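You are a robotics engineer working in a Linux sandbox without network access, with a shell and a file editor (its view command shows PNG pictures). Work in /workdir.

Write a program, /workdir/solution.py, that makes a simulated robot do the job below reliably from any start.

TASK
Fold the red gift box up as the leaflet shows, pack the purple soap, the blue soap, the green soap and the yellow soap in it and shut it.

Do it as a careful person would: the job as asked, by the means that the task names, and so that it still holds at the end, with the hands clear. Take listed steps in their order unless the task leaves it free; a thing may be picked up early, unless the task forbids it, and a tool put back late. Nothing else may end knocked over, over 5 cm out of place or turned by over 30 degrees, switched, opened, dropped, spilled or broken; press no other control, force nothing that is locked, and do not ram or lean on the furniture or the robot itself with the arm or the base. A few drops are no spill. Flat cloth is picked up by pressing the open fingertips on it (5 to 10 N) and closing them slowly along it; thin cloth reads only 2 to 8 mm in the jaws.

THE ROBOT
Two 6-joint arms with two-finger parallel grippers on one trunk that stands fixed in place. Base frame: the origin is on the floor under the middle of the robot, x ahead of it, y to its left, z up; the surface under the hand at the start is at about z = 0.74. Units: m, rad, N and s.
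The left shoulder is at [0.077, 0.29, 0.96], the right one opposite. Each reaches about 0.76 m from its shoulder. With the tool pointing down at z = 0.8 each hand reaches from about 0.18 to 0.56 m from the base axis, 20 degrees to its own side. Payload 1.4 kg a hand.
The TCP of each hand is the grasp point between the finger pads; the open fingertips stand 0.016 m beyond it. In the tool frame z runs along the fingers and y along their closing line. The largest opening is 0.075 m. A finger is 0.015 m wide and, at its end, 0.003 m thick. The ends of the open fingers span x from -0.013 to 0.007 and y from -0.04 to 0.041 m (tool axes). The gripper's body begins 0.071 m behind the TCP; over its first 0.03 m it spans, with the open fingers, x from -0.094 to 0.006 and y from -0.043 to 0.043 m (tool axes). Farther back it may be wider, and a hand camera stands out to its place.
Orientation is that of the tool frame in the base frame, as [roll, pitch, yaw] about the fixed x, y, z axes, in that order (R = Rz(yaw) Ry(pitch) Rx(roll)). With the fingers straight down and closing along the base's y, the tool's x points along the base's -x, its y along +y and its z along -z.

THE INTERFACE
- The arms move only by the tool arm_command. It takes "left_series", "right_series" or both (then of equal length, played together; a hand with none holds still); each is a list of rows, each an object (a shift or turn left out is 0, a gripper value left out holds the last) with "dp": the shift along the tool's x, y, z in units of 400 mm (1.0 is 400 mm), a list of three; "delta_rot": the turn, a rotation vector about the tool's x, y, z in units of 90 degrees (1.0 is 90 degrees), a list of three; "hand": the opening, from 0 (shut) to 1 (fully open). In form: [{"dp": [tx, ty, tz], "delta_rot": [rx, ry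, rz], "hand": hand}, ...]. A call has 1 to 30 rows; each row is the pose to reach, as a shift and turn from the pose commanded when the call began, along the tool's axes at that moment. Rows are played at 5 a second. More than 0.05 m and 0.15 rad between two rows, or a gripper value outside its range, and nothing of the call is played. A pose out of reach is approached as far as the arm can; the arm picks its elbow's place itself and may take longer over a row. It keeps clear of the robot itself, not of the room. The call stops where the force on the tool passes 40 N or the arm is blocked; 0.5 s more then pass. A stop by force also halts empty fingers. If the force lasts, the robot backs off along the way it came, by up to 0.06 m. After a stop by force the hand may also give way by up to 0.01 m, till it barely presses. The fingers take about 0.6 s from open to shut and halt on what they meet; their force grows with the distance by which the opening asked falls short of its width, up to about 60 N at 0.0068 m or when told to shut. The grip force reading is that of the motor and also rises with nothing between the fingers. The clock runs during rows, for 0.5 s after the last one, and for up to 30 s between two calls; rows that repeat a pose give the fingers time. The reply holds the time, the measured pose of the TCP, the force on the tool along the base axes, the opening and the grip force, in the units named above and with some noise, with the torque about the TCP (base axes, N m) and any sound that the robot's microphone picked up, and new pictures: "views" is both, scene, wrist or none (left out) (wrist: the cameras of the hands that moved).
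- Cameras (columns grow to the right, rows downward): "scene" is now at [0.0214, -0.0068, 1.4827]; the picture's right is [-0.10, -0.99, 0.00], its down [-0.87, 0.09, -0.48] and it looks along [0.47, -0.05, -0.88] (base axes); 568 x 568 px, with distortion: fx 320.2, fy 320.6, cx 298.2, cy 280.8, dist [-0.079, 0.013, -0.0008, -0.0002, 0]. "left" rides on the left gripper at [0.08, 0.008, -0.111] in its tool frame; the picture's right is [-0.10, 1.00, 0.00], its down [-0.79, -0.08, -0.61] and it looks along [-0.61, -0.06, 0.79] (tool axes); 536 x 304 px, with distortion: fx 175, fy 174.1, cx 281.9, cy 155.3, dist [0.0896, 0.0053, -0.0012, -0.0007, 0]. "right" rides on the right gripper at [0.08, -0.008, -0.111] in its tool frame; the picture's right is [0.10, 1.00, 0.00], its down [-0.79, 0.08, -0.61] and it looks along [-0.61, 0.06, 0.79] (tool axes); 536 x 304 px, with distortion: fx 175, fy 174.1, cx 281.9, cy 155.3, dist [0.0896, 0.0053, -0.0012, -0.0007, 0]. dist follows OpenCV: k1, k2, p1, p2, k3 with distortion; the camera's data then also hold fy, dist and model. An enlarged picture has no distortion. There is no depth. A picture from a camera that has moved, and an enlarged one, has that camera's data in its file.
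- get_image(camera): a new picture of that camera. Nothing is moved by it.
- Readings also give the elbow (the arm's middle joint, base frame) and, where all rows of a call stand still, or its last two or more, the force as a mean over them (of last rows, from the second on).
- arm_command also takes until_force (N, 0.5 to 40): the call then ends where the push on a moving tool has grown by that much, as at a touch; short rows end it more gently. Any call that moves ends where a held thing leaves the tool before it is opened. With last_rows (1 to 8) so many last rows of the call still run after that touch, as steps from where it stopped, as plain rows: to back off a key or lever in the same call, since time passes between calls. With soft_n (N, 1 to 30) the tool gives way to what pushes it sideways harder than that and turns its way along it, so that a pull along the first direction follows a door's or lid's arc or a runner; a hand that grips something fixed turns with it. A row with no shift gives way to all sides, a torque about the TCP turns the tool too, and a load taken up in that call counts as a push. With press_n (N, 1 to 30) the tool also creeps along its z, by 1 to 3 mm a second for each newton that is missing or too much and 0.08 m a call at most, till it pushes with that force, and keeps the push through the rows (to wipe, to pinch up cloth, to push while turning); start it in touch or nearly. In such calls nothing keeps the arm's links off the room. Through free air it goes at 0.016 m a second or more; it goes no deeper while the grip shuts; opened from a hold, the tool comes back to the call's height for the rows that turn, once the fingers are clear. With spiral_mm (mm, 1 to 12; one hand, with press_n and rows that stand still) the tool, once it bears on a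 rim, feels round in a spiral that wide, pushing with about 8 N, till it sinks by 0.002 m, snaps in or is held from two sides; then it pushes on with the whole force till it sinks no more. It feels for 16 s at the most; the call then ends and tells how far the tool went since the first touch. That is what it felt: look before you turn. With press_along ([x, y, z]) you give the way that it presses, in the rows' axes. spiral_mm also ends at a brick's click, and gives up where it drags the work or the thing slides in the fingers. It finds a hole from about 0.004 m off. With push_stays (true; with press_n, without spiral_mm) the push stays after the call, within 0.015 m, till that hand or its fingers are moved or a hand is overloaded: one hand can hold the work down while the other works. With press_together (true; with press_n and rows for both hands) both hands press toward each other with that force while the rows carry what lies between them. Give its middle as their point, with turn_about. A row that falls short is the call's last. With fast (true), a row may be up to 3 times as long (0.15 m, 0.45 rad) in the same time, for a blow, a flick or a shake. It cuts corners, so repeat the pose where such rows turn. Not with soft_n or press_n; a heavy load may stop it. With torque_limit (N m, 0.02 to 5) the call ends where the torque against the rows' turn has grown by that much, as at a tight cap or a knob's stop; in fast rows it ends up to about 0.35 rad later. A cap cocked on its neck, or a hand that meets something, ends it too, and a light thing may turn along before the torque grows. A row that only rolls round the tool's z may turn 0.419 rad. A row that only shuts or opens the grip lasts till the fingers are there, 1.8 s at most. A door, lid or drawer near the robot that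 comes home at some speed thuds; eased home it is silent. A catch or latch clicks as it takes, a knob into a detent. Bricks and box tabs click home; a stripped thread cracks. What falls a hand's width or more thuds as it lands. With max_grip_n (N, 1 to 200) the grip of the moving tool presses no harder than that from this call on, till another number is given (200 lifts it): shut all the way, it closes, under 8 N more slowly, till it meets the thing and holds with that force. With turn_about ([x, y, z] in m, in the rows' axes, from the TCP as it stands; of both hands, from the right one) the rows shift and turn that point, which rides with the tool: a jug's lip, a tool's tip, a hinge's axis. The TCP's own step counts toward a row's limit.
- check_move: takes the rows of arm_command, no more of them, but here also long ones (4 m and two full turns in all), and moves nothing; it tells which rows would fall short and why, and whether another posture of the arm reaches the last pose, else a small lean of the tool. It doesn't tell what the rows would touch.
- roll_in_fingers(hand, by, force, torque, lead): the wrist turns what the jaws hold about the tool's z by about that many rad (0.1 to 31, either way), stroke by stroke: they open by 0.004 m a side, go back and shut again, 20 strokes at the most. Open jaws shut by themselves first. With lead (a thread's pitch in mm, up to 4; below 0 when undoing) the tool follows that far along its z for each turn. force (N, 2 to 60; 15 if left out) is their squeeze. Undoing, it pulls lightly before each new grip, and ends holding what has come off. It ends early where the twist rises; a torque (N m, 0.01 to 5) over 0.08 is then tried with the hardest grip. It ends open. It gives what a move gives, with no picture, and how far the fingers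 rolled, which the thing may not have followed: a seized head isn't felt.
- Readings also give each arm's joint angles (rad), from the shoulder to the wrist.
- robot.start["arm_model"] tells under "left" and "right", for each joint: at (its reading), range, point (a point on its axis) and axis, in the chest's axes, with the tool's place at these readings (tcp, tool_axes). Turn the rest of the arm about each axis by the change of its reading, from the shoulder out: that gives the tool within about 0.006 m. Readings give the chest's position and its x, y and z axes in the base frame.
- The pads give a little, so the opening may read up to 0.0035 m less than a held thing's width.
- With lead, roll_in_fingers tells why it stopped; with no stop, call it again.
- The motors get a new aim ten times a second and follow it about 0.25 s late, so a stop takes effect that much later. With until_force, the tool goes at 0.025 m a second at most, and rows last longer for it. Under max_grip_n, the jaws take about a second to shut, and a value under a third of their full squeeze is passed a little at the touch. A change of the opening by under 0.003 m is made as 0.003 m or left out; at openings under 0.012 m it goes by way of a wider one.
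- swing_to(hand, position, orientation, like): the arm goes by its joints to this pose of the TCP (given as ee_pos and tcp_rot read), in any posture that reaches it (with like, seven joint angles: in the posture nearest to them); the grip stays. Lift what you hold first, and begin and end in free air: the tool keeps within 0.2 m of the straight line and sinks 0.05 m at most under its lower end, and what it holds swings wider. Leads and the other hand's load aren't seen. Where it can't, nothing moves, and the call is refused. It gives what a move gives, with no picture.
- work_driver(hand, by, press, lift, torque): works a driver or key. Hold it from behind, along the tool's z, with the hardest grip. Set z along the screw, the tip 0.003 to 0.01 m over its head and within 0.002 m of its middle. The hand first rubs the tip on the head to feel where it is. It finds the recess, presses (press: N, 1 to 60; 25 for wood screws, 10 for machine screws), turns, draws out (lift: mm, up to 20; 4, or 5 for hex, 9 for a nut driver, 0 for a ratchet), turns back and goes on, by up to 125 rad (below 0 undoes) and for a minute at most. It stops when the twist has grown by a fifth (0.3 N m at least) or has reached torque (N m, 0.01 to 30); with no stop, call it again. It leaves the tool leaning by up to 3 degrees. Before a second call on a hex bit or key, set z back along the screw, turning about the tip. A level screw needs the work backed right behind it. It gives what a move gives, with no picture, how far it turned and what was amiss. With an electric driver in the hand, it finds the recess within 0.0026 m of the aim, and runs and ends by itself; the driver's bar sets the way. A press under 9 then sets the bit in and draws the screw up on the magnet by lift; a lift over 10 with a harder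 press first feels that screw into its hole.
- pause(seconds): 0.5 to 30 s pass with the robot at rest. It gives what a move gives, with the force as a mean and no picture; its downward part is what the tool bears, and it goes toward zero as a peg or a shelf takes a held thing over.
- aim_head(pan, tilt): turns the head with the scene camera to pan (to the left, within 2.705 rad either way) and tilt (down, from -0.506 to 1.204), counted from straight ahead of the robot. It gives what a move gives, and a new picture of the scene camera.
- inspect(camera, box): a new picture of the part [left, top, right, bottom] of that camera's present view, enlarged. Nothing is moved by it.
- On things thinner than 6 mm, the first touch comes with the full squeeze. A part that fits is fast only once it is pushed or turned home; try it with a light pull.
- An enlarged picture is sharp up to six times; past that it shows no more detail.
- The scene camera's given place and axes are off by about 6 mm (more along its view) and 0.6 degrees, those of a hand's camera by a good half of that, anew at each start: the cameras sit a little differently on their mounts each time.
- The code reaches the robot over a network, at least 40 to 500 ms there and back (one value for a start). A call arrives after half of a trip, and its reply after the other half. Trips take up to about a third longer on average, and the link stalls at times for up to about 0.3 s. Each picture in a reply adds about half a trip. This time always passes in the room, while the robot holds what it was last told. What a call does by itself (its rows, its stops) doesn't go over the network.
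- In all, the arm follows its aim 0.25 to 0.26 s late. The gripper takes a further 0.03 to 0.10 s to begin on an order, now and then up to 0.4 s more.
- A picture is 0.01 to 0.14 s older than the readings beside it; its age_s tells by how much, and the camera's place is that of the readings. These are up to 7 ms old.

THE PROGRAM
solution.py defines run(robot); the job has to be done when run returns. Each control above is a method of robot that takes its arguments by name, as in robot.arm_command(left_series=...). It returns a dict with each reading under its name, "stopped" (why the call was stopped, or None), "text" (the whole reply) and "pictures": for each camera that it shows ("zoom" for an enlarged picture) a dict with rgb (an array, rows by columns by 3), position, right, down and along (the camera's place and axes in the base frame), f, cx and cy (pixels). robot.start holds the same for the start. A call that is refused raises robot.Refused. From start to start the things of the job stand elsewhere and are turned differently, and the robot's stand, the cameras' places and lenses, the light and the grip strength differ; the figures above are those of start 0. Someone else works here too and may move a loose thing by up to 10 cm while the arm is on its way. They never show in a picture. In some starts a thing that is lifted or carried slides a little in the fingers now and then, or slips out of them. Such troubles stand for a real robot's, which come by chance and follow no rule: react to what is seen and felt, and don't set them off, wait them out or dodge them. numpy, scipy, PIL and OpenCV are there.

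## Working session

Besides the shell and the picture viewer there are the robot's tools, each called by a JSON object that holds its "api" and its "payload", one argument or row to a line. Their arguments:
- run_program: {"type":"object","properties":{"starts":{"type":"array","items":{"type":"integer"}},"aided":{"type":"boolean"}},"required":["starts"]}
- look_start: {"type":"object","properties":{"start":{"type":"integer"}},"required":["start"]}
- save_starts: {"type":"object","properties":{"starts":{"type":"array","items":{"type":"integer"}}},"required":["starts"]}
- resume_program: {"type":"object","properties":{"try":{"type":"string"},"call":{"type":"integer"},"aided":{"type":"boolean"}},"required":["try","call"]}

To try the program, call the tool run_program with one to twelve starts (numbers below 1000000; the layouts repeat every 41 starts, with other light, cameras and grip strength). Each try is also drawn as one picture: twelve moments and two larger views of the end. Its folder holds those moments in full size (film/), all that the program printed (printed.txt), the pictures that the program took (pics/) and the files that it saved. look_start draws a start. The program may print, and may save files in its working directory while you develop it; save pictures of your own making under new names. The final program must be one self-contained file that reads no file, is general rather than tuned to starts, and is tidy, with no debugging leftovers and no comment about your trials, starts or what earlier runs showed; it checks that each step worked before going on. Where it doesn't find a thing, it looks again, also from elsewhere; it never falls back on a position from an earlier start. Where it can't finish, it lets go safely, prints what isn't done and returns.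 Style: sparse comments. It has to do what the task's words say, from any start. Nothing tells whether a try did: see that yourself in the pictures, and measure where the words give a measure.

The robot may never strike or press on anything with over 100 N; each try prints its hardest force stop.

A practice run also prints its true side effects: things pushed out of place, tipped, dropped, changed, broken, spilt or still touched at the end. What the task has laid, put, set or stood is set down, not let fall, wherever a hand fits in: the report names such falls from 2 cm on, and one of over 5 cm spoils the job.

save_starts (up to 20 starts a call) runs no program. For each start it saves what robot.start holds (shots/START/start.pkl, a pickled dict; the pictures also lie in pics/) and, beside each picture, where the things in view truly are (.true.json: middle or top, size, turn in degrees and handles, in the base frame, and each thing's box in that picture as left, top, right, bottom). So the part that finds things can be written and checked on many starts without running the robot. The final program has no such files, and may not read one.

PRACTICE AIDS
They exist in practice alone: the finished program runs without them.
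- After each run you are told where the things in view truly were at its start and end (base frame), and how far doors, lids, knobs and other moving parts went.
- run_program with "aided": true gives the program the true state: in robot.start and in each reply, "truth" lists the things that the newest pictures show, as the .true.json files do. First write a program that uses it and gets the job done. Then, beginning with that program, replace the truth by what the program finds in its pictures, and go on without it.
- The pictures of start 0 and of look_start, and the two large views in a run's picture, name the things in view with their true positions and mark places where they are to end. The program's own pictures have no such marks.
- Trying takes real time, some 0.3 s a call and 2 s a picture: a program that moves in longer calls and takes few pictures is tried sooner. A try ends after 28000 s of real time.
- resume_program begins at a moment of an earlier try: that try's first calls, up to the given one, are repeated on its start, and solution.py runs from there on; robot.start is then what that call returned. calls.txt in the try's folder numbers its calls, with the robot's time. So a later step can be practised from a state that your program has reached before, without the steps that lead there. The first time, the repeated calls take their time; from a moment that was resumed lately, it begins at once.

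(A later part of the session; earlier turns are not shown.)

```bash
cd /workdir && cat src/g_rig.py src/h_strokes.py
```

```text
class Rig:
    """Moves the hands to true poses and keeps them clear of the room."""

    def __init__(self, robot):
        self.robot, self.reply = robot, robot.start
        self.arm = {hand: Arm(hand, robot.start) for hand in SIDE}
        self.asked = {hand: self.arm[hand].read(robot.start) for hand in SIDE}
        self.opening = {hand: robot.start[hand + "_opening"] for hand in SIDE}
        self.room, self.box, self.clicks = Room(), None, 0
        self.eye = camera_pose(robot.start["pictures"]["scene"])
        self.rng = np.random.default_rng(0)

    def call(self, name, **arguments):
        reply = getattr(self.robot, name)(**arguments)
        if "left_ee_pos" in reply:
            self.reply = reply
        self.clicks += str(reply.get("heard", "")).count("click")
        return reply

    def where(self, hand):
        return self.arm[hand].true(self.arm[hand].read(self.reply))

    def aim(self, hand):
        return self.arm[hand].true(self.asked[hand])

    def posture(self, hand):
        return self.arm[hand].solve(self.where(hand))

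    def width(self, hand):
        return self.reply[hand + "_opening"]

    def body(self, hand):
        return spheres(hand, self.posture(hand), self.width(hand))

    def balls(self):
        return np.concatenate([np.c_[self.body(hand), RADII] for hand in SIDE])

    def loaded(self, hand, T, force, torque=(0, 0, 0)):
        """The pose to ask for so that the soft arm, standing at T, exerts this force and torque."""
        q = self.arm[hand].solve(T)
        return self.arm[hand].at(q + give(hand, q, np.concatenate(np.broadcast_arrays(force, torque), -1)))

    def rows(self, hand, steps):
        start, out = self.asked[hand] @ inv(TIP), []
        for T, opening in steps:
            step = inv(start) @ T @ inv(TIP)
            out.append({"dp": (step[:3, 3] / 0.4).tolist(), "delta_rot": (rotvec(step) / (np.pi / 2)).tolist(),
                        "hand": float(np.clip(opening / JAWS, 0, 1))})
        return out

    def play(self, paths, **options):
        """Plays lists of poses, or of (pose, opening), for one hand or both. Tells whether all went through."""
        steps = {hand: [(self.asked[hand], self.opening[hand])] for hand in paths}
        for row in zip(*paths.values()):
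            goals = {hand: item if isinstance(item, tuple) else (item, steps[hand][-1][1])
                     for hand, item in zip(paths, row)}
            ways = {hand: gap(steps[hand][-1][0], self.arm[hand].order(T)) for hand, (T, _) in goals.items()}
            n = int(max(max(np.linalg.norm(d[:3]) / 0.046, np.linalg.norm(d[3:]) / 0.145) for d in ways.values())) + 1
            for hand, d in ways.items():
                steps[hand] += [(nudged(steps[hand][-1][0], d * (i + 1) / n), goals[hand][1]) for i in range(n)]
        first, tries = 1, 0
        while first < max(map(len, steps.values())):
            part = {hand: steps[hand][first:first + 30] for hand in paths}
            leads = {hand: between(self.asked[hand], part[hand][0][0], 0.047, 0.147) for hand in paths}
            extra = max(map(len, leads.values())) - 1
            for hand in paths:
                lead = [leads[hand][min(i, len(leads[hand]) - 1)] for i in range(extra)]
                part[hand] = ([(T, part[hand][0][1]) for T in lead] + part[hand])[:30]
            reply = self.call("arm_command", **{h + "_series": self.rows(h, part[h]) for h in paths}, **options)
            cut = reply["stopped"] or "out of reach" in reply["text"] or "now the measured" in reply["text"]
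            for hand in paths:
                self.asked[hand], self.opening[hand] = part[hand][-1]
                if cut:
                    self.asked[hand] = self.arm[hand].read(reply)
            slip = re.search(r"row (\d+) [^\n]*held thing left", reply["text"])
            if slip and tries < 4:
                first, tries = first + max(0, int(slip[1]) - 1 - extra), tries + 1
            elif cut:
                return False
            else:
                first += 30 - extra
        return True

    def move(self, hand, T, opening=None, step=0.04, rest=0, **options):
        opening = self.opening[hand] if opening is None else opening
        path = between(self.aim(hand), T, step, min(step * 5, 0.14)) + [T] * rest
        return self.play({hand: [(T, opening) for T in path]}, **options)

    def merit(self, hand, poses, opening, box=None, alone=False, without=(), touching=False):
        """Millimetres of room to spare for each pose."""
        q = self.arm[hand].solve(poses)
        merit = leeway(self.arm[hand].asked(q))
        able = merit > 0
        if not able.any():
            return merit
        others = [] if alone else [self.body(OTHER[hand])]
        spare = self.room.clearance(spheres(hand, q[able], opening), box or self.box, others, without, touching)
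        merit[able] = np.minimum(merit[able], spare / MM)
        return merit

    def travel(self, hand, T, opening=None, **options):
        opening = self.opening[hand] if opening is None else opening
        arm, other = self.arm[hand], self.body(OTHER[hand])
        widest = max(opening, self.width(hand))
        start, goal = arm.solve(self.aim(hand)), arm.solve(T)

        def spare(q):
            P = spheres(hand, q, widest)
            ahead = dot(P[:, N_HAND + 2] - P[:, -1], unit(P[:, -1] - [0.06, 0.3 * SIDE[hand], 0.96]))
            return np.minimum(self.room.clearance(P, self.box, [other]), ahead - 0.06)

        for margin in (0.02, 0.008, 0.0):
            way = find_way(start, goal, spare, margin, self.rng)
            if way:
                break
        else:
            raise Failed(f"there is no clear way for the {hand} hand")
        path = []
        for a, b in zip(way, way[1:]):
            poses = arm.at(np.linspace(a, b, 80))
            last = poses[0]
            for this, following in zip(poses, poses[1:]):
                d = gap(last, following)
                if np.linalg.norm(d[:3]) > 0.045 or np.linalg.norm(d[3:]) > 0.14:
                    path.append(this)
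                    last = this
            path.append(poses[-1])
        return self.play({hand: [(T, opening) for T in path]}, **options)

    def stand_aside(self, *hands):
        """Takes the hands where they hide least of the work from the head's camera."""
        sights = np.concatenate([self.box.corners()] + [np.tile(T[:3, 3], (5, 1)) for T in self.room.soaps.values()])
        for hand in hands or sorted(SIDE, key=lambda hand: -self.where(hand)[2, 3]):
            way, reach, z = every(np.arange(-10, 100, 15) * DEG, (0.16, 0.22, 0.28), (0.95, 1.02, 1.09))
            out = np.c_[np.cos(way), SIDE[hand] * np.sin(way), 0 * way]
            poses = pose([0.06, 0.3 * SIDE[hand], 0] + out * reach[:, None] + UP * z[:, None], frame(-UP, -out))
            q = self.arm[hand].solve(poses)
            hides = [hidden(self.eye[:3, 3], sights, np.c_[P, RADII + 0.03], False).mean() for P in spheres(hand, q, JAWS)]
            value = np.minimum(self.merit(hand, poses, JAWS), 30) - 100 * np.array(hides) - 9 * (np.abs(way) < 0.3)
            best = np.argmax(value - 4 * np.abs(q - self.posture(hand)).max(1))
            if np.abs(q[best] - self.posture(hand)).max() > 0.1:
                self.travel(hand, poses[best])

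    def back_off(self, *hands):
        """Lets go and lifts the hands straight up from wherever they have got to."""
        for hand in hands:
            T = self.where(hand)
            opening = min(JAWS, self.width(hand) + 0.012) if self.width(hand) > 0.002 else 0
            self.play({hand: [(T, opening)] * 3 + [shifted(backed(T, d), 2 * d * UP) for d in (0.005, 0.012, 0.02)]},
                      max_grip_n=200)
# Strokes are laid out for a box at HOME, each for many ways of holding the hand at once.
class Path:
    def __init__(self, liking, line=0):
        self.liking, self.line = liking, line + 0 * liking
        self.poses, self.loads, self.openings, self.boxes, self.marks = [], [], [], [], {}

    def add(self, T, opening, box, force=(0, 0, 0), at=None, mark=None, times=1):
        """A pose, with the force that the hand is to exert there at the given point."""
        tip = T[:, :3, 3]
        force = force + 0 * tip
        self.poses += [T] * times
        self.loads += [np.c_[force, np.cross((tip if at is None else at) - tip, force)]] * times
        self.openings += [opening] * times
        self.boxes += [box] * times
        if mark:
            self.marks[len(self.poses)] = mark

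    def finish(self, moving, most, rng, allowed=True):
        """Drops the ways in which the hand would run into the table or the box."""
        self.poses, self.loads = np.stack(self.poses, 1), np.stack(self.loads, 1)
        self.openings = np.array(self.openings)
        self.spare = np.where(allowed, 99.0, -1.0) + 0 * self.liking
        for i in spaced(len(self.boxes), 12):
            left = self.spare > 0
            P = hand_spheres(self.poses[left, i], self.openings[i])
            spare = off_things(P, [TOP] + self.boxes[i].blocks(moving), True) / MM
            self.spare[left] = np.minimum(self.spare[left], spare * 3)
        keep = rng.permutation(np.flatnonzero(self.spare > 0))[:most]
        for name in ("poses", "loads", "spare", "liking", "line"):
            setattr(self, name, getattr(self, name)[keep])
        self.keys = key_steps(self.poses[:20], self.loads[:20]) if len(keep) else []
        return self


def spaced(n, most):
    return np.unique(np.linspace(0, n - 1, most).round().astype(int))


def key_steps(poses, loads):
    """The few steps that differ most from each other."""
    look = np.concatenate([poses[..., :3, 3], poses[..., :3, 2] * 0.2, poses[..., :3, 0] * 0.1, loads[..., :3] * 0.003], -1)
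    unlike = np.linalg.norm(look[:, :, None] - look[:, None], axis=-1).mean(0)
    keys = list(np.unravel_index(np.argmax(unlike), unlike.shape))
    while len(keys) < 6 and unlike[keys].min(0).max() > 0.025:
        keys.append(np.argmax(unlike[keys].min(0)))
    return keys


class Job:
    """What one hand does to some panels while the other holds the box, and how they should stand after it."""

    def __init__(self, work, helper, moving, after):
        self.work, self.helper, self.moving, self.after = work, helper, moving, after
        self.keys = np.union1d(work.keys, helper.keys).astype(int)
        self.corners = np.concatenate([work.boxes[i].corners() for i in spaced(len(work.boxes), 8)])


def leaning(rng, count, most):
    way, yaw = rng.uniform(0, 2 * np.pi, (2, count))
    lean = most * DEG * np.sqrt(rng.uniform(0, 1, count))
    return frame(np.c_[np.sin(lean) * np.cos(way), np.sin(lean) * np.sin(way), -np.cos(lean)],
                 np.c_[np.cos(yaw), np.sin(yaw), 0 * yaw])


def lean_of(R):
    return np.arccos(np.clip(-R[..., 2, 2], -1, 1)) / DEG


def astride(out, lean, tilt, flip):
    """A hand whose jaws close across a crease: its axes, the way to its outer finger, the way down its pads
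    and the offset from the lowest corner of the fingertips to their middle."""
    lean = (lean + 0 * tilt)[:, None] * DEG
    down, across = -(UP * np.cos(lean) + out * np.sin(lean)), out * np.cos(lean) - UP * np.sin(lean)
    R = frame(down, flip[:, None] * np.cross(UP, out)) @ turn(tilt[:, None] * DEG * EY)
    return R, across, down, -down * 0.007 * np.abs(np.sin(tilt * DEG))[:, None]


def finger_edges():
    up = np.arange(0, 67, 3.0)
    thick = np.interp(up, [0, 15, 30, 48, 66], [3, 6, 12, 20, 27])
    straight, slanted = 7 + up / 33, -7 - np.interp(up, [0, 15, 30, 66], [0, 14, 29, 62])
    return MM * np.concatenate([np.c_[x, y * thick, -up] for x, y in ((straight, 0), (straight, 1), (slanted, 0), (slanted, 0.8))])


ONE_FINGER = finger_edges()
SHUT_FINGERS = np.r_[ONE_FINGER, ONE_FINGER * [1, -1, 1]]


def against(box, name, T, points):
    """Brings the hand along the panel's normal until it touches the outer face. Returns poses and contacts."""
    F, (middle, half) = box.frames[name], EXTENT[name]
    local = inv(F) @ T
    P = points @ np.swapaxes(local[:, :3, :3], 1, 2) + local[:, None, :3, 3]
    height = np.where((np.abs(P[..., :2] - middle[:2, 3]) < half[:2]).all(-1), P[..., 2], P[..., 2] - 0.03)
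    contact = P[np.arange(len(P)), np.argmax(height, 1)]
    depth = contact[:, 2:] + HALF_CARD
    return shifted(T, -depth * F[:3, 2]), apply(F, contact - depth * UP)


def pin(work, low, high, press, rng, across=EX):
    """Shut fingertips that hold the card on the table against the other hand's push."""
    R = leaning(rng, 1600, 55)
    spot = np.c_[rng.uniform(low, high, (len(R), 2)) * MM, np.full(len(R), TABLE + 2 * HALF_CARD)]
    T = pose(spot + UP * (np.abs(R[:, 2, :2]) @ [0.007, 0.003])[:, None], R)
    path = Path(-lean_of(R) / 20, spot @ across)
    pushes = work.loads[:, :, :3].mean(0) * [1, 1, 0]
    for i, (box, push) in enumerate(zip(work.boxes, pushes)):
        early = min(i, 1.7 * (len(pushes) - 1 - i))
        height, force = np.interp(early, [0, 1, 2, 3], [0.04, 0.012, 0.003, 0]), np.interp(early, [2, 3, 5], [0, 5, press])
        path.add(shifted(T, height * UP), 0, box, -force * UP - push * max(0, 1 - 6 / (np.linalg.norm(push) + 1e-6)))
    return path.finish((), 450, rng)


TILTS = (-40, -30, -20, -10, 0, 10, 20, 30, 40)


def lever(box, names, length, passes, grip, moment, leans, alongs, rng, finish=5):
    """The outer pad, pressed against a panel's free edge, lifts it by friction and folds it over."""
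    name, out = names[-1], np.cross(box.frames[names[0]][:3, 1], UP)
    flip, which, tilt, along = every((1, -1), range(len(leans)), TILTS, alongs)
    first, last = np.array(leans, float)[which.astype(int)].T
    edge_on_panel = MM * np.c_[length + 0 * along, along, -1.5 + 0 * along]
    line = apply(box.frames[name], edge_on_panel) @ np.cross(UP, out)
    path = Path((first - first.max()) / 4 - np.abs(tilt) / 14 - np.abs(along - np.mean(alongs)) / 40, line)
    for angles in passes:
        start, top = sum(angles[0]), max(sum(angles[-1]), 100)
        steps = []
        for state in angles:
            X, angle = box.but(zip(names, state)), sum(state)
            F = X.frames[name]
            R, across, down, rise = astride(out, first + (last - first) * max(0, angle - 60) / (top - 60), tilt, flip)
            opening = np.interp(angle, [30, 80], [0.05, 0.03])
            edge = apply(F, edge_on_panel)
            if not steps:
                below = min(0.03, edge[0, 2] - TABLE)
            depth = np.interp(angle - start, [25, 60], [below, 0.011])
            on_edge = (across @ F[:3, 0] > 0)[:, None]
            tip = edge + depth * np.where(on_edge, down, -F[:3, 0])
            at = np.where(on_edge, edge, tip)
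            push = moment(angle) / ((at - F[:3, 3]) @ F[:3, :1]) * min(1, (angle - start) / 14)
            grip_now = np.interp(angle - start, [20, 60], [grip if start < 30 else 2, 1])
            force = push * (F[:3, 2] - np.interp(angle, [125, 145], [0, 0.4]) * F[:3, 0]) - grip_now * F[:3, 0]
            steps.append((pose(tip - across * opening / 2 + rise, R), opening, X, force, at))
        T, opening, X, _, at = steps[0]
        outside, feel = shifted(T, 0.007 * out), 5 * UP * (below < 0.03)
        if not path.poses:
            path.add(shifted(outside, 0.04 * UP + 0.008 * out), opening, X, times=2)
        path.add(shifted(outside, 0.012 * UP + 0.002 * out), opening, X)
        path.add(shifted(outside, 0.004 * UP), opening, X)
        path.add(shifted(outside, -0.002 * UP), opening, X, -feel, at, "table" if feel.any() else None, 2)
        for down, inward in ((1, 0.5), (1, 1.1), (0.4, 1.1)):
            path.add(T, opening, X, -down * feel - inward * (grip if start < 30 else 2) * out, at)
        for step in steps[1:-1]:
            path.add(*step)
        path.add(*steps[-1], "deepest")
        for T, opening, X, _, _ in steps[::-1][:finish if angles is passes[-1] else 3]:
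            path.add(T, opening, X)
    path.add(shifted(T, 0.025 * UP + 0.008 * out), opening, X)
    path.add(shifted(T, 0.045 * UP + 0.012 * out), opening, X, times=3)
    return path.finish(names, 250, rng)


def rising(start, goal):
    early = [start + a for a in (0, 2, 5, 9, 14, 20, 27, 35) if start + a < goal]
    return [(a,) for a in early + [a for a in (45, 58, 72, 86, 100, 114, 127, 138, 147, 155, 164) if early[-1] + 5 < a < goal - 3] + [goal]]


def single_passes(angle, goal):
    """A flat panel slips off the pad at first, but then stands open enough for a second pass."""
    return [rising(0, 27), rising(10, goal)] if angle < 5 else [rising(angle, goal)]


def springs_back(peak):
    return 0.58 * (peak - 12)


def fold_side(box, name, rng, goal=157):
    work = lever(box, [name], 48.2, single_passes(box.angles[name], goal), 13, lambda a: np.interp(a, [130, 160], [0.3, 0.42]),
                 ((15, 0), (8, 0), (4, -10)), (-35, 0, 35), rng, 7)
    across = box.frames[name][:3, 1]
    return Job(work, pin(work, (-72, -55), (72, 55), 22, rng, across), [name], {name: 86})


def fold_wing(box, name, rng):
    s = np.sign(FLAT[name][1, 1])
    work = lever(box, [name], 40, single_passes(box.angles[name], 172), 14, lambda a: np.interp(a, [130, 170], [0.25, 0.4]),
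                 ((15, 0), (8, 0), (4, -10)), (-8 * s, 14 * s, 36 * s), rng, 7)
    across = box.frames[name][:3, 1]
    return Job(work, pin(work, (-65, 190), (65, 275), 20, rng, across), [name], {name: 96})


def fold_flap(box, name, rng):
    work = lever(box, [name], 38.8, single_passes(box.angles[name], 122), 14, lambda a: np.interp(a, [60, 110], [0.25, 0.15]),
                 ((15, 0), (8, 0), (4, -10)), (-30, 0, 30), rng, 4)
    return Job(work, pin(work, (-50, 145), (50, 240), 20, rng, -EX), [name], {name: 68})


def raise_front(box, name, rng):
    names = ["front", "rim", "inner"]
    way = np.array([(0, 0, 0), (1, 1, 1), (2, 2, 2), (4, 4, 4), (8, 8, 7), (12, 13, 10), (18, 20, 12), (27, 26, 12),
                    (40, 32, 11), (55, 36, 10), (70, 38, 10), (82, 38, 10)], float)
    now = np.array([box.angles[n] for n in names])
    fade = np.linspace(1, 0, len(way))[:, None]
    passes = [way[:6], way + fade * 2] if now.sum() < 5 else [way + fade * now]
    work = lever(box, names, 44.6, passes, 8, lambda a: 0.14, ((15, 0), (8, 0), (8, -15)), (-18, 0, 18), rng, 4)
    return Job(work, pin(work, (-42, -10), (42, 70), 22, rng), names, {"front": 40, "rim": 15, "inner": 2})


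def roll_front(box, name, rng):
    """The inner finger rolls the wall's top over the ears; then both fingers take the double wall."""
    names = ["front", "rim", "inner"]
    flip, lean, tilt, along = every((1, -1), (-8, 0, 10), TILTS, (-25, 0, 25))
    path = Path(-np.abs(lean) / 8 - np.abs(tilt) / 12 - np.abs(along) / 25)
    front, rim, inner = (box.angles[n] for n in names)
    way = [(front, rim, inner, 60, 0), ((front + 88) / 2, rim + 4, inner + 2, 60, 1), (89, max(rim + 8, 25), 7, 60, 2),
           (90, max(rim + 8, 50), 12, 60, 4), (90, 72, 14, 60, 5), (90, 88, 16, 54, 6), (90, 90, 32, 45, 6),
           (90, 90, 48, 35, 6), (90, 90, 62, 26, 0), (90, 90, 76, 17, 0)]
    for *state, opening, push in way:
        X, opening = box.but(zip(names, state)), opening * MM
        F = X.frames["inner"]
        R, across, _, rise = astride(-EY, lean * np.interp(sum(state[1:]), [90, 160], [1, 0]), tilt, flip)
        T = pose(apply(F, MM * np.c_[34 + 0 * along, along, 0 * along]) + across * opening / 2 + rise, R)
        inward = np.c_[np.ones(len(R)), -np.sign(dot(R[..., 1], across)), np.ones(len(R))]
        T, at = against(X, "inner", T, (ONE_FINGER + EY * opening / 2) * inward[:, None])
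        if not path.poses:
            path.add(shifted(T, 0.04 * UP - 0.02 * EY), opening, X, times=3)
            path.add(shifted(T, -0.015 * EY), opening, X)
        path.add(T, opening, X, push * F[:3, 2], at, "rolled" if opening < 0.02 else None)
    X = box.but(zip(names, (90, 90, 90)))
    T = pose(X.point(0, -83.2, 21) + along[:, None] * MM * F[:3, 1] + rise, R)
    path.add(T, 0, X, times=7)
    for depth, press in ((0.002, 4), (0.005, 8), (0.008, 10), (0.009, 10)):
        path.add(shifted(T, -depth * UP), 0, X, -press * UP, mark="latch" if depth > 0.008 else None)
    for height in (-0.005, -0.005, -0.005, 0.02, 0.05, 0.05, 0.05):
        path.add(shifted(T, height * UP), 0.03, X)
    work = path.finish(names + ["front ear+", "front ear-"], 250, rng)
    helper = pin(work, (-65, 10), (65, 70), 20, rng, 0 * EX)
    return Job(work, helper, names, {"front": 89.4, "rim": 85, "inner": 94, "front ear+": 90, "front ear-": 90,
                                     "side+": 89, "side-": 89})


def fold_ear(box, name, rng):
    """Shut fingers sweep an ear round. Until the sides are locked they must touch it low down."""
    front = name.startswith("front")
    goal, height = (145, -0.01) if front else (176, 0.004)
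    first = leaning(rng, 12000 if front else 900, 50)
    swing = rng.normal(0, [0.2, 0.2, 0.7], (len(first), 3)) * (rng.uniform(size=(len(first), 1)) < 0.7)
    path, low = Path(-np.linalg.norm(swing, axis=1)), True
    start = box.angles[name]
    steps = []
    for share in np.linspace(0, 1, 15):
        angle = start + (goal - start) * share
        X = box.but({name: angle})
        F = X.frames[name]
        R = turn(swing * (share - 0.5)) @ first
        T, at = against(X, name, pose(apply(F, [0.044, height * np.sign(F[2, 1]), 0]), R), SHUT_FINGERS)
        push = np.interp(angle, [130, 175], [1.6, 3]) * min(1, (angle - start) / 20)
        steps.append((T, 0, X, push * F[:3, 2], at))
        low = low & ((at - F[:3, 3]) @ F[:3, 0] > 0.028) & ((at[:, 2] < TABLE + 0.03) | (not front) | (angle > 50))
    path.liking -= lean_of(first) / 25 + (at[:, 2] - TABLE) * (70 if front else 0)
    outside = shifted(steps[0][0], -0.009 * box.frames[name][:3, 2])
    for up in (0.05, 0.03, 0.012, 0, 0):
        path.add(shifted(outside, up * UP), 0, box)
    for step in steps:
        path.add(*step)
    for (T, _, X, _, _), up in zip(steps[-2::-1], (0, 0, 0, 0.005, 0.02, 0.05)):
        path.add(shifted(T, up * UP), 0, X, times=3 if up == 0.05 else 1)
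    work = path.finish([name], 250, rng, low)
    return Job(work, pin(work, (-65, -60), (65, 60), 12, rng, 0 * EX), [name], {name: 77 if front else 96})


def raise_back(box, name, rng):
    """The outer pad lifts the lid by its flap and swings it up, and the back wall with it."""
    names = ["back", "lid", "flap"]
    flip, first, tilt, along = every((1, -1), (32, 24), TILTS, (-30, 0, 30))
    path = Path((first - 32) / 4 - np.abs(tilt) / 14 - np.abs(along) / 30, -along * MM)
    back, lid = box.angles["back"], box.angles["lid"]
    start, steps = back + lid, []
    for gain in [g for g in (0, 4, 10, 18, 27, 36, 46, 57, 68, 79, 90, 100, 110, 118) if g == 0 or start + g <= 118]:
        X = box.but({"back": back + 0.57 * gain, "lid": lid + 0.43 * gain})
        F, angle = X.frames["lid"], start + gain
        R, across, down, rise = astride(EY, first + np.interp(angle, [60, 110], [0, -6]), tilt, flip)
        edge = apply(F, MM * np.c_[164.5 + 0 * along, along, -1.5 + 0 * along])
        depth = max(np.interp(angle, [30, 68], [0, 0.025]), min(0.02, 0.2 * np.sin(start * DEG)))
        on_edge = (across @ F[:3, 0] > 0)[:, None]
        tip = edge + depth * np.where(on_edge, down, -F[:3, 0])
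        force = 1.4 * min(1, gain / 14) * F[:3, 2] - np.interp(angle, [30, 60], [5, 0]) * F[:3, 0]
        steps.append((pose(tip - across * 0.036 + rise, R), 0.072, X, force, np.where(on_edge, edge, tip)))
        if gain == 0:
            slide = down
    T, opening, X, force, at = steps[0]
    for up in (0.06, 0.03, 0.012, 0.004):
        path.add(shifted(T, 0.008 * EY - up * slide), opening, X)
    feel = 4 * UP * (start < 5)
    path.add(shifted(T, 0.007 * EY - 0.002 * UP), opening, X, -feel, at, "table" if feel.any() else None, 2)
    for share in (0.5, 1.1):
        path.add(T, opening, X, share * force - feel, at)
    for step in steps[1:]:
        path.add(*step)
    for T, opening, X, _, _ in [s for s in steps[::-1] if s[2].angles["back"] + s[2].angles["lid"] > 52]:
        path.add(T, opening, X)
    path.add(shifted(T, 0.025 * EY + 0.02 * UP), opening, X)
    path.add(shifted(T, 0.035 * EY + 0.06 * UP), opening, X, times=2)
    work = path.finish(names, 250, rng)
    return Job(work, pin(work, (-50, -55), (50, 40), 14, rng, -EX), names, {"back": 32, "lid": 28})


def shut_lid(box, name, rng):
    """One hand stands the back wall up and bears down on the lid with a finger on each.
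    The other backs the front wall and then guides the flap in behind it."""
    names = ["back", "lid", "flap"]
    flip, first, tilt, along = every((1, -1), (56, 48), TILTS, (-20, 0, 20))
    work = Path((first - 56) / 4 - np.abs(tilt) / 14 - np.abs(along) / 15)
    back, lid = min(box.angles["back"], 60), min(box.angles["lid"], 50)
    side = MM * np.c_[0 * along, along, 0 * along]

    def fork(back, lid, at, lean, opening, push, hold=0, mark=None, away=0):
        X = box.but({"back": back, "lid": lid})
        F = X.frames["lid"]
        R, across, down, rise = astride(EY, lean, tilt, flip)
        upper = apply(F, side + [at * MM, 0, -0.003])
        T = pose(upper + across * (opening / 2 + 3) * MM + rise + away, R)
        force = push * (F[:3, 2] + 0.3 * F[:3, 0] * (80 < back and at < 62))
        work.add(T, opening * MM, X, force, upper, mark)
        work.loads[-1] = work.loads[-1] + np.c_[-hold * EY + 0 * upper, np.cross(across * opening * MM / 2, -hold * EY)]

    def wrapped(lid, moment, hold, **more):
        below, tips = 0.024, 0.075
        at = np.sqrt(tips ** 2 - (below * np.cos((90 - lid) * DEG)) ** 2) - below * np.sin((90 - lid) * DEG) - 0.003
        lean = np.arcsin((below + 0.003 + at * np.sin((90 - lid) * DEG)) / tips) / DEG
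        fork(90, lid, at / MM, lean, 72, moment / at, hold, **more)

    for away in (0.07 * EY + 0.025 * UP, 0.04 * EY + 0.01 * UP, 0.012 * EY):
        fork(back, lid, 10, first, 0, 0, away=away)
    for share, at, opening in ((0, 10, 0), (0.2, 10, 0), (0.4, 12, 15), (0.6, 15, 35), (0.8, 19, 55), (1, 24, 72)):
        fork(back + (90 - back) * share, lid + (max(lid + 4, 42) - lid) * share, at, first + (48 - first) * share,
             opening, 4.5 * share ** 0.5)
    for lid, at in ((49, 36), (53, 48), (56, 58)):
        fork(90, lid, at, 48, 72, 2.6)
    wrapped(61, 0.15, 1)
    wrapped(66, 0.18, 1.5, mark="ajar")
    backing = len(work.poses)
    for hold in (0, 0, 0, 0, 0, 1, 2, 2):
        wrapped(67, 0.18, hold)
    for lid, moment in ((72, 0.2), (78, 0.25), (84, 0.3), (88, 0.35)):
        wrapped(lid, moment, 2)
    for moment in (0.35, 0.35, 0.45, 0.55, 0.55):
        wrapped(90, moment, 1)
    for away in (0, 0.01 * EY + 0.01 * UP, 0.02 * EY + 0.05 * UP):
        wrapped(90, 0, 0, away=away)

    horn = leaning(rng, 6000, 48)
    P = SHUT_FINGERS @ np.swapaxes(horn, 1, 2)
    P -= P[..., 2].min(1)[:, None, None] * UP
    lead = [np.where(np.abs(P[..., 2] - z) < 0.004, P[..., 1], -1).max(1) for z in (0.003, 0.02, 0.038)]
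    upright = np.all([(-0.2 < slope) & (slope < 0.02) for slope in np.diff(lead, axis=0) / 0.0175], 0)
    horn, lead = horn[upright], lead[0][upright]
    stop = turn([25 * DEG, 0, 0]) @ horn
    helper = Path(-np.abs(np.arcsin(horn[:, 0, 2])) * 4)

    def guide(R, y, z, push=0):
        P = SHUT_FINGERS[SHUT_FINGERS[:, 2] == 0] @ np.swapaxes(R, 1, 2)
        tip = box.point(0, y, z) - np.c_[np.zeros(len(R)), P[..., 1].max(1), P[..., 2].min(1)]
        helper.add(pose(tip, R), 0, work.boxes[len(helper.poses)], push * EY)

    for y, z in ((-115, 50), (-100, 34), (-90, 32)):
        guide(stop, y, z)
    while len(helper.poses) < backing:
        guide(stop, -88.5, 32, -0.8 * work.loads[len(helper.poses)][0, 1])
    guide(stop, -105, 36)
    guide(stop, -120, 54)
    for y, push in ((-122, 0), (-108, 0), (-95, 0), (-84, 1)) + ((-74, 1.5),) * 6:
        guide(horn, y, 53, push)
    for y, z in ((-88, 55), (-108, 60)):
        guide(horn, y, z)
    while len(helper.poses) < len(work.poses):
        guide(horn, -120, 70)
    return Job(work.finish(names, 250, rng), helper.finish(["flap", "lid"], 350, rng), names,
               {"back": 87.5, "lid": 94, "flap": 86})


STAGES = [(fold_side, ("side+", "side-")), (fold_ear, ("front ear+", "front ear-")), (raise_front, ("front",)),
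          (roll_front, ("inner",)), (fold_ear, ("back ear+", "back ear-")), (fold_wing, ("wing+", "wing-")),
          (fold_flap, ("flap",)), (raise_back, ("back",)), (shut_lid, ("lid",))]
```

```bash
cd /workdir && cat src/i_plan.py src/j_eyes.py src/k_fold.py src/m_main.py
```

```text
AMPLE, GOOD = 15, 5
BULK = np.r_[N_FINGERS - 4, N_FINGERS + np.array([1, 7, 9, 10]), N_HAND + np.array([0, 2, 4, 6])]


def loads_at(place, loads):
    return np.concatenate([loads[..., :3] @ place[:3, :3].T, loads[..., 3:] @ place[:3, :3].T], -1)


def in_reach(rig, hand, path, place, steps):
    """The ways of a path that the hand can reach: their numbers, merits, postures and postures to ask for."""
    arm = rig.arm[hand]
    poses = place @ path.poses[:, steps]
    q = arm.solve(poses)
    off_edge = np.where(poses[..., 2, 3] < TABLE + 0.012, rig.room.depth(poses[..., :3, 3]) / MM - 8, 99)
    merit = np.minimum(path.spare, np.minimum(leeway(arm.asked(q)), off_edge).min(1))
    ways = np.flatnonzero(merit > 0)
    q = q[ways]
    asked = q + give(hand, q, loads_at(place, path.loads[ways][:, steps]))
    return ways, np.minimum(merit[ways], leeway(arm.asked(asked)).min(1)), q, asked


def in_the_clear(rig, hand, path, place, steps, most, soaps, moving=()):
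    """The best of those ways, rated also for what the arm might run into, with their spheres."""
    ways, merit, q, asked = in_reach(rig, hand, path, place, steps)
    wrist = links(hand, q)[0] @ np.r_[WRIST, 1]
    near = np.minimum(distances(wrist[..., :3], rig.room.fixtures + ROBOT_BLOCKS).min(1) / MM - 40, merit)
    best = np.argsort(-np.minimum(near, AMPLE) - 0.3 * path.liking[ways])[:most]
    best = best[near[best] > 0]
    ways, merit = ways[best], merit[best]
    true, asked = (spheres(hand, p[best], path.openings[steps]) for p in (q, asked))
    spare = np.minimum.reduce([rig.room.off_fixtures(true), off_itself(true), off_itself(asked) + 0.003])
    if soaps:
        spare = np.minimum(spare, 2 * off_things(true, soaps, False))
    for i, step in enumerate(steps):
        arm = true[:, i, N_HAND:] - place[:3, 3]
        blocks = [TOP] + path.boxes[step].blocks(moving)
        spare[:, i] = np.minimum(spare[:, i], (distances(arm @ place[:3, :3], blocks) - LINK_RADII - 0.008).min(-1))
    merit = np.minimum(merit, spare.min(1) / MM)
    return tuple(v[merit > 0] for v in (ways, merit, true, asked))


def box_fits(room, corners, place):
    """Millimetres between the box and the fixtures, or by which it is safely on the table."""
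    clear = distances(apply(place, corners), room.fixtures + ROBOT_BLOCKS[1:]).min() / MM
    return min(clear, room.depth(place[:3, 3]) / MM - 75)


def best_pair(liking, merit, arms, i, j, rounds):
    """Of the pairs of ways i and j, the best once the room between the arms is counted in."""
    (true_a, asked_a), (true_b, asked_b) = arms
    merit = np.minimum(merit, apart(asked_a[:, :, BULK][i], RADII[BULK], asked_b[:, :, BULK][j], RADII[BULK]).min(1) / MM - 11)
    order = np.argsort(-(merit + liking))
    order, best = order[merit[order] > 0], (-9, 0)
    for k in np.array_split(order[:20 * rounds], rounds):
        if not len(k) or merit[k[0]] + liking[k[0]] < best[0] + 1:
            break
        for P, Q, margin in ((true_a, true_b, 8), (asked_a, asked_b, 5)):
            merit[k] = np.minimum(merit[k], apart(P[i[k]], RADII, Q[j[k]], RADII).min(1) / MM - margin)
        best = max(best, max(zip(np.where(merit[k] > 0, merit[k] + liking[k], -9), k)))
    return best


def best_way(rig, job, place, soaps=(), thorough=False):
    """Score, working hand, and the numbers of its way and of the helper's."""
    best = (-9, None, 0, 0)
    limit = min(AMPLE, box_fits(rig.room, job.corners, place))
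    steps = np.union1d(spaced(len(job.work.boxes), 24), job.keys) if thorough else job.keys
    care = 3 if thorough else 1
    for hand in SIDE if limit > 0 else ():
        a, merit_a, *arm_a = in_the_clear(rig, hand, job.work, place, steps, 30 * care, soaps, job.moving)
        if not len(a) or (np.minimum(merit_a, limit) + job.work.liking[a]).max() < best[0]:
            continue
        b, merit_b, *arm_b = in_the_clear(rig, OTHER[hand], job.helper, place, steps, 80 * care, soaps)
        i, j = np.nonzero(np.abs(job.work.line[a, None] - job.helper.line[b]) < 0.025)
        liking = job.work.liking[a[i]] + job.helper.liking[b[j]]
        merit = np.minimum(np.minimum(merit_a[i], merit_b[j]), limit)
        keep = np.argsort(-(merit + liking))[:900 * care]
        i, j = i[keep], j[keep]
        score, k = best_pair(liking[keep], merit[keep], (arm_a, arm_b), i, j, 4 * care ** 2)
        if score > best[0]:
            best = (score, hand, a[i[k]], b[j[k]])
    return best


def places_around(room, box, turnable):
    """Places for the box on a grid over the table, and what it costs to get there."""
    start = apply(inv(room.edge), box.T[:3, 3])
    square = np.arctan2(-room.edge[1, 0], -room.edge[0, 0])
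    square += np.pi * (abs(wrap(box.yaw - square)) > np.pi / 2)
    yaws = square + np.arange(-45, 46, 11.25) * DEG if turnable else [box.yaw]
    depth, along, yaw = every(np.arange(0.095, 0.31, 0.025), start[1] + np.arange(-8, 9) * 0.045, yaws)
    places = pose(apply(room.edge, np.c_[depth, along, 0 * depth]) * [1, 1, 0], turn(yaw[:, None] * UP))
    cost = np.hypot(depth - start[0], along - start[1]) / 0.06 + np.abs(wrap(yaw - box.yaw)) / 0.5
    near = np.linalg.norm(places[:, :2, 3] - [0.25, 0], axis=1) < 0.48
    return places[near], cost[near]


def find_place(rig, jobs, box, soaps=(), allowed=None):
    """The place that suits the next job, and as many as can be of those after it."""
    places, cost = places_around(rig.room, box, can_turn(box))
    value = np.full(len(places), -99.0)
    for k in np.argsort(cost):
        if cost[k] > 10 + 3 * min(len(jobs) - 1, 3) - value.max():
            break
        if allowed and not allowed(places[k]):
            continue
        score = best_way(rig, jobs[0], places[k], soaps)[0]
        value[k] = min(score, 10) - cost[k] - 20 * (score < 0)
        for job in jobs[1:4] if score > 4 and value[k] + 9 > value.max() else ():
            if best_way(rig, job, places[k], soaps)[0] < GOOD + 1:
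                break
            value[k] += 3
    best = (-99, None)
    for k in np.argsort(-value)[:12]:
        if value[k] < max(best[0], -25):
            break
        quick, sure = (min(best_way(rig, jobs[0], places[k], soaps, thorough)[0], 10) for thorough in (False, True))
        if sure > 0 and value[k] + sure - quick > best[0]:
            best = (value[k] + sure - quick, places[k])
    return best[1]


def can_turn(box):
    return max(box.angles["side+"], box.angles["side-"]) > 55
def picture_of(rig, camera):
    return rig.call("get_image", camera=camera)["pictures"][camera]


def hand_view(rig, hand):
    arm = rig.arm[hand]
    return View(picture_of(rig, hand), arm.camera(arm.read(rig.reply)), rig.white[hand])


def viewpoints(rig, hand, count):
    """Postures as unlike each other as can be from which the hand's camera sees much of the blank."""
    arm, view = rig.arm[hand], View(rig.robot.start["pictures"][hand], None)
    spots = apply(rig.box.T, MM * rig.rng.uniform([-110, -200, 55], [130, 200, 150], (2500, 3)))
    poses = pose(spots, leaning(rig.rng, len(spots), 50))
    poses, rim = poses[rig.merit(hand, poses, JAWS) > 20], rim_of(rig.box)
    pixels = np.array([view.project(rim, T @ arm.mount) for T in poses])
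    share = (view.inside(pixels) & ~((pixels[..., 1] > 130) & (np.abs(pixels[..., 0] - 280) < 140))).mean(1)
    poses = poses[share > min(0.4, 0.7 * share.max())]
    Q = arm.solve(poses)
    chosen = [np.argmin(np.abs(Q - rig.posture(hand)).max(1))]
    while len(chosen) < count:
        chosen.append(np.argmax(np.linalg.norm((Q[:, None] - Q[chosen]) * [2, 2, 1, 1, 1, 0.6], axis=-1).min(1)))
    tour = chosen[:1]
    while len(tour) < len(set(chosen)):
        tour.append(min(set(chosen) - set(tour), key=lambda k: np.abs(Q[k] - Q[tour[-1]]).max()))
    return poses[tour]


def calibrate(rig):
    for hand, arm in rig.arm.items():
        for T in viewpoints(rig, hand, 8):
            rig.travel(hand, T, JAWS)
            seen, _, matched, expected = fit_camera(hand_view(rig, hand), rig.box, rig.balls(), 1 if len(arm.views) < 2 else 0.4)
            if matched > max(50, 0.7 * expected):
                arm.learn(arm.read(rig.reply), seen)
        rig.stand_aside(hand)


def perform(rig, job, hand, way, helpers_way):
    """Plays a job with both hands, unless the box has moved by the time they are ready."""
    place, series = rig.box.place, {}
    for who, path, k in ((OTHER[hand], job.helper, helpers_way), (hand, job.work, way)):
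        series[who] = place @ path.poses[k], loads_at(place, path.loads[k]), path.openings
        if not rig.travel(who, series[who][0][0], path.openings[0]):
            return rig.back_off(who)
    if not box_still_there(rig, hand):
        return
    done, lift = 1, 0.0
    for end, mark in [*job.work.marks.items(), (len(job.work.boxes), None)]:
        rows = {}
        for who, (poses, loads, openings) in series.items():
            poses = shifted(poses, lift * UP * (who == hand))
            rows[who] = list(zip(rig.loaded(who, poses, loads[:, :3], loads[:, 3:]), openings))[done:end]
        if mark == "latch":
            del rows[OTHER[hand]]
        if not rig.play(rows, max_grip_n=9 if mark == "latch" else 200):
            return rig.back_off(hand, OTHER[hand])
        if mark == "table":
            lift = np.clip(rig.where(hand)[2, 3] - series[hand][0][end - 1][2, 3] - 0.002, -0.006, 0.006)
        done = end
    rig.box = rig.box.but(job.after)


def slide(rig, hand, start, shift, press):
    """Shut fingertips press on a flat thing and draw it along the table."""
    drag = 0.4 * press * unit(shift)
    rig.travel(hand, shifted(start, 0.03 * UP), 0)
    rows = [shifted(start, 0.012 * UP), shifted(start, 0.003 * UP)]
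    rows += [rig.loaded(hand, start, -share * press * UP) for share in (0.5, 1, 1)]
    end = shifted(start, shift)
    rows += [rig.loaded(hand, T, drag - press * UP) for T in between(start, end, 0.012) + [end]]
    rows += [rig.loaded(hand, end, -press * UP), end, shifted(end, 0.015 * UP), shifted(end, 0.04 * UP)]
    if not rig.play({hand: rows}):
        rig.back_off(hand)
    rig.stand_aside(hand)


def resting(points, R):
    """Poses in which the lowest corner of the shut fingertips just touches these points."""
    return pose(points + UP * (np.abs(R[:, 2, :2]) @ [0.007, 0.003])[:, None], R)


def drag_blank(rig, goal):
    shift = goal[:3, 3] - rig.box.place[:3, 3]
    spots = rig.rng.uniform(-1, 1, (800, 1)) * 0.04 * unit(shift) + rig.box.point(0, 0, 3)
    poses = resting(spots, leaning(rig.rng, len(spots), 45))
    options = []
    for hand in SIDE:
        merit = np.minimum(*(rig.merit(hand, shifted(poses, d), 0, touching=True) for d in (0 * shift, shift)))
        value = np.minimum(merit, 12) - lean_of(poses) / 8
        options.append((value.max(), hand, np.argmax(value)))
    _, hand, k = max(options)
    slide(rig, hand, poses[k], shift, 11)
    rig.box = rig.box.but(T=goal @ HOME)


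def ways_between(start, goal):
    """Ways for the box to slide: straight, or with the turn made earlier or later."""
    d = gap(start, goal)
    n = int(max(np.linalg.norm(d[:3]) / 0.02, abs(d[5]) / 0.07)) + 4
    t = np.linspace(0, 1, n)
    return [pose(start[:3, 3] + np.outer(shift, d[:3]), turn(np.outer(spin, d[3:])) @ start[:3, :3])
            for shift, spin in ((t, t), (t, t ** 3), (t ** 3, t), (t ** 0.4, t ** 4), (t ** 4, t ** 0.4))]


def rim_of(box):
    return placed(stacked(box), RIM_PANEL, RIM_POINTS)[::3]


def way_for_box(room, box, goal, soaps):
    """The clearest of those ways and its clearance."""
    rim = rim_of(box.but(T=HOME))
    blocks = room.fixtures + ROBOT_BLOCKS[1:] + list(soaps)
    ways = ways_between(box.place, goal)
    spare = [min(0.015, distances(np.array([apply(T, rim) for T in way[1:]]), blocks).min()) for way in ways]
    return ways[np.argmax(spare)], max(spare)


def wall_grips(box):
    """Ways to take the box at HOME by an upright wall."""
    grips, likings = [], []
    flip, tilt, along = every((1, -1), TILTS, (-0.04, 0, 0.04))
    for name in ("side+", "side-", "front") if box.angles["inner"] > 70 else ("side+", "side-"):
        if 55 < box.angles[name] < 110:
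            F = box.but(T=HOME).frames[name]
            R = frame(-F[:3, 0], flip[:, None] * F[:3, 1]) @ turn(tilt[:, None] * DEG * EY)
            height = 0.027 + 0.007 * np.abs(np.sin(tilt * DEG))
            grips.append(pose(apply(F, np.c_[height, along, 0 * along + 0.0034 * (name == "front")]), R))
            likings.append(-np.abs(tilt) / 15 - np.abs(along) * 20)
    return np.concatenate(grips), np.concatenate(likings)


def tow_box(rig, goal):
    """Takes the box by a wall and slides it as far toward the goal as one hand can."""
    way = way_for_box(rig.room, rig.box, goal, rig.room.soap_blocks())[0]
    grips, liking = wall_grips(rig.box)
    options = []
    for hand in SIDE:
        merit = rig.merit(hand, shifted(way[0] @ grips, 0.04 * UP), 0.03)
        for n, place in enumerate(way):
            box = rig.box.but(T=place @ HOME)
            merit = np.minimum(merit, rig.merit(hand, place @ grips, 0.025, box, touching=True) + 3)
            value = np.where(merit > 2, np.minimum(merit, 10) + liking + 40 * n / len(way), -99)
            options.append((value.max(), hand, np.argmax(value), n))
    value, hand, k, n = max(options)
    if value < -90 or n < 1:
        raise Failed("no hand can move the box")
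    first, last = way[0] @ grips[k], way[n] @ grips[k]
    rig.travel(hand, shifted(first, 0.04 * UP), 0.025)
    if box_still_there(rig, hand):
        rows = [shifted(first, 0.02 * UP), first, first] + [(first, 0)] * 3 + list(way[1:n + 1] @ grips[k])
        rows += [last] * 2 + [(last, 0.022)] * 3 + [shifted(last, 0.02 * UP), shifted(last, 0.045 * UP)]
        if not rig.play({hand: rows}):
            rig.back_off(hand)
        rig.box = rig.box.but(T=way[n] @ HOME)
    rig.stand_aside(hand)


def move_box(rig, goal):
    for _ in range(4):
        d = gap(rig.box.place, goal)
        if np.linalg.norm(d[:2]) < 0.006 and (abs(d[5]) < 2.5 * DEG or not can_turn(rig.box)):
            return
        (tow_box if can_turn(rig.box) else drag_blank)(rig, goal)
        see_box(rig)


def nominal_jobs():
    box, jobs = Box(HOME), {}
    for make, names in STAGES:
        for name in names:
            jobs[name] = make(box, name, np.random.default_rng(0))
            box = box.but(jobs[name].after)
    return jobs


def plan_places(rig, jobs):
    """Goes through all jobs in thought, as if the soaps were not there. Gives each job's place
    and the points that the box and the fingers will pass."""
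    box, places, passed, names = rig.box, {}, [], list(jobs)
    while names:
        pair = [name for name in names[:2] if name[:-1] == names[0][:-1]]
        ways = {name: best_way(rig, jobs[name], box.place, thorough=True) for name in pair}
        name = next((name for name in pair if ways[name][0] >= GOOD), None)
        if name is None:
            name = names[0]
            place = find_place(rig, [jobs[name] for name in names], box)
            if place is None:
                raise Failed(f"there is no place on the table where the {name} can be folded")
            passed += [apply(T, rim_of(box.but(T=HOME))) for T in way_for_box(rig.room, box, place, ())[0]]
            box = box.but(T=place @ HOME)
            ways[name] = best_way(rig, jobs[name], place, thorough=True)
        job, (_, _, way, helpers_way) = jobs[name], ways[name]
        for path, k in ((job.work, way), (job.helper, helpers_way)):
            P = hand_spheres(box.place @ path.poses[k], path.openings).reshape(-1, 3)
            passed.append(P[P[:, 2] < TABLE + 0.04])
        passed.append(rim_of(box))
        places[name], box = box.place, box.but(job.after)
        names.remove(name)
    passed = np.concatenate(passed)
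    return places, passed[passed[:, 2] < TABLE + 0.04]
ENOUGH = {"side": 80, "front ear": 68, "front": 22, "back ear": 89, "wing": 88, "flap": 52}
MAKERS = {name: make for make, names in STAGES for name in names}


def folded(rig, name, tries):
    angles = rig.box.angles
    if name == "inner":
        return rig.clicks >= 2 and angles["rim"] + angles["inner"] > 160
    if name == "back":
        return angles["back"] > 22
    if name == "lid":
        return angles["back"] > 80 and angles["back"] + angles["lid"] > 173
    return angles[name] >= ENOUGH[name.rstrip("+-")] - 3 * tries


def get_ready(rig, name, jobs, places):
    """Moves the box if the job can't be done well where it is. Returns the job and the way to do it."""
    for attempt in range(4):
        job = MAKERS[name](rig.box.but(T=HOME), name, np.random.default_rng(0))
        soaps = rig.room.soap_blocks([n for n, T in rig.room.soaps.items() if in_tray(rig.box, T)])
        score, *way = best_way(rig, job, rig.box.place, soaps, True)
        if score >= GOOD - 4 * attempt and way[0]:
            return job, way

        def allowed(place):
            return way_for_box(rig.room, rig.box, place, soaps)[1] > 0.003

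        place = places[name]
        if attempt or not allowed(place) or best_way(rig, job, place, soaps, True)[0] < GOOD - 2:
            later = list(jobs)[list(jobs).index(name) + 1:]
            place = find_place(rig, [job] + [jobs[n] for n in later], rig.box, soaps, allowed)
        if place is not None:
            move_box(rig, place)
    raise Failed(f"there is no way to fold the {name}")


def fold(rig, names, jobs, places):
    tries = dict.fromkeys(names, 0)
    for name in names:
        while not folded(rig, name, tries[name]):
            if tries[name] == 4:
                raise Failed(f"the {name} does not stay folded")
            job, way = get_ready(rig, name, jobs, places)
            tries[name] += 1
            perform(rig, job, *way)
            rig.stand_aside()
            see_box(rig, job.moving)


def do_the_job(rig):
    survey(rig)
    calibrate(rig)
    jobs = nominal_jobs()
    places, passed = plan_places(rig, jobs)
    clear_the_table(rig, passed, places["lid"][:3, 3])
    fold(rig, list(places)[:-1], jobs, places)
    get_ready(rig, "lid", jobs, places)
    pack(rig)
    fold(rig, ["lid"], jobs, places)


def run(robot):
    rig = Rig(robot)
    try:
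        do_the_job(rig)
        print("The box is folded, packed and shut.")
    except (Failed, robot.Refused) as trouble:
        print(f"Not done: {trouble}.")
        rig.back_off(*SIDE)
```

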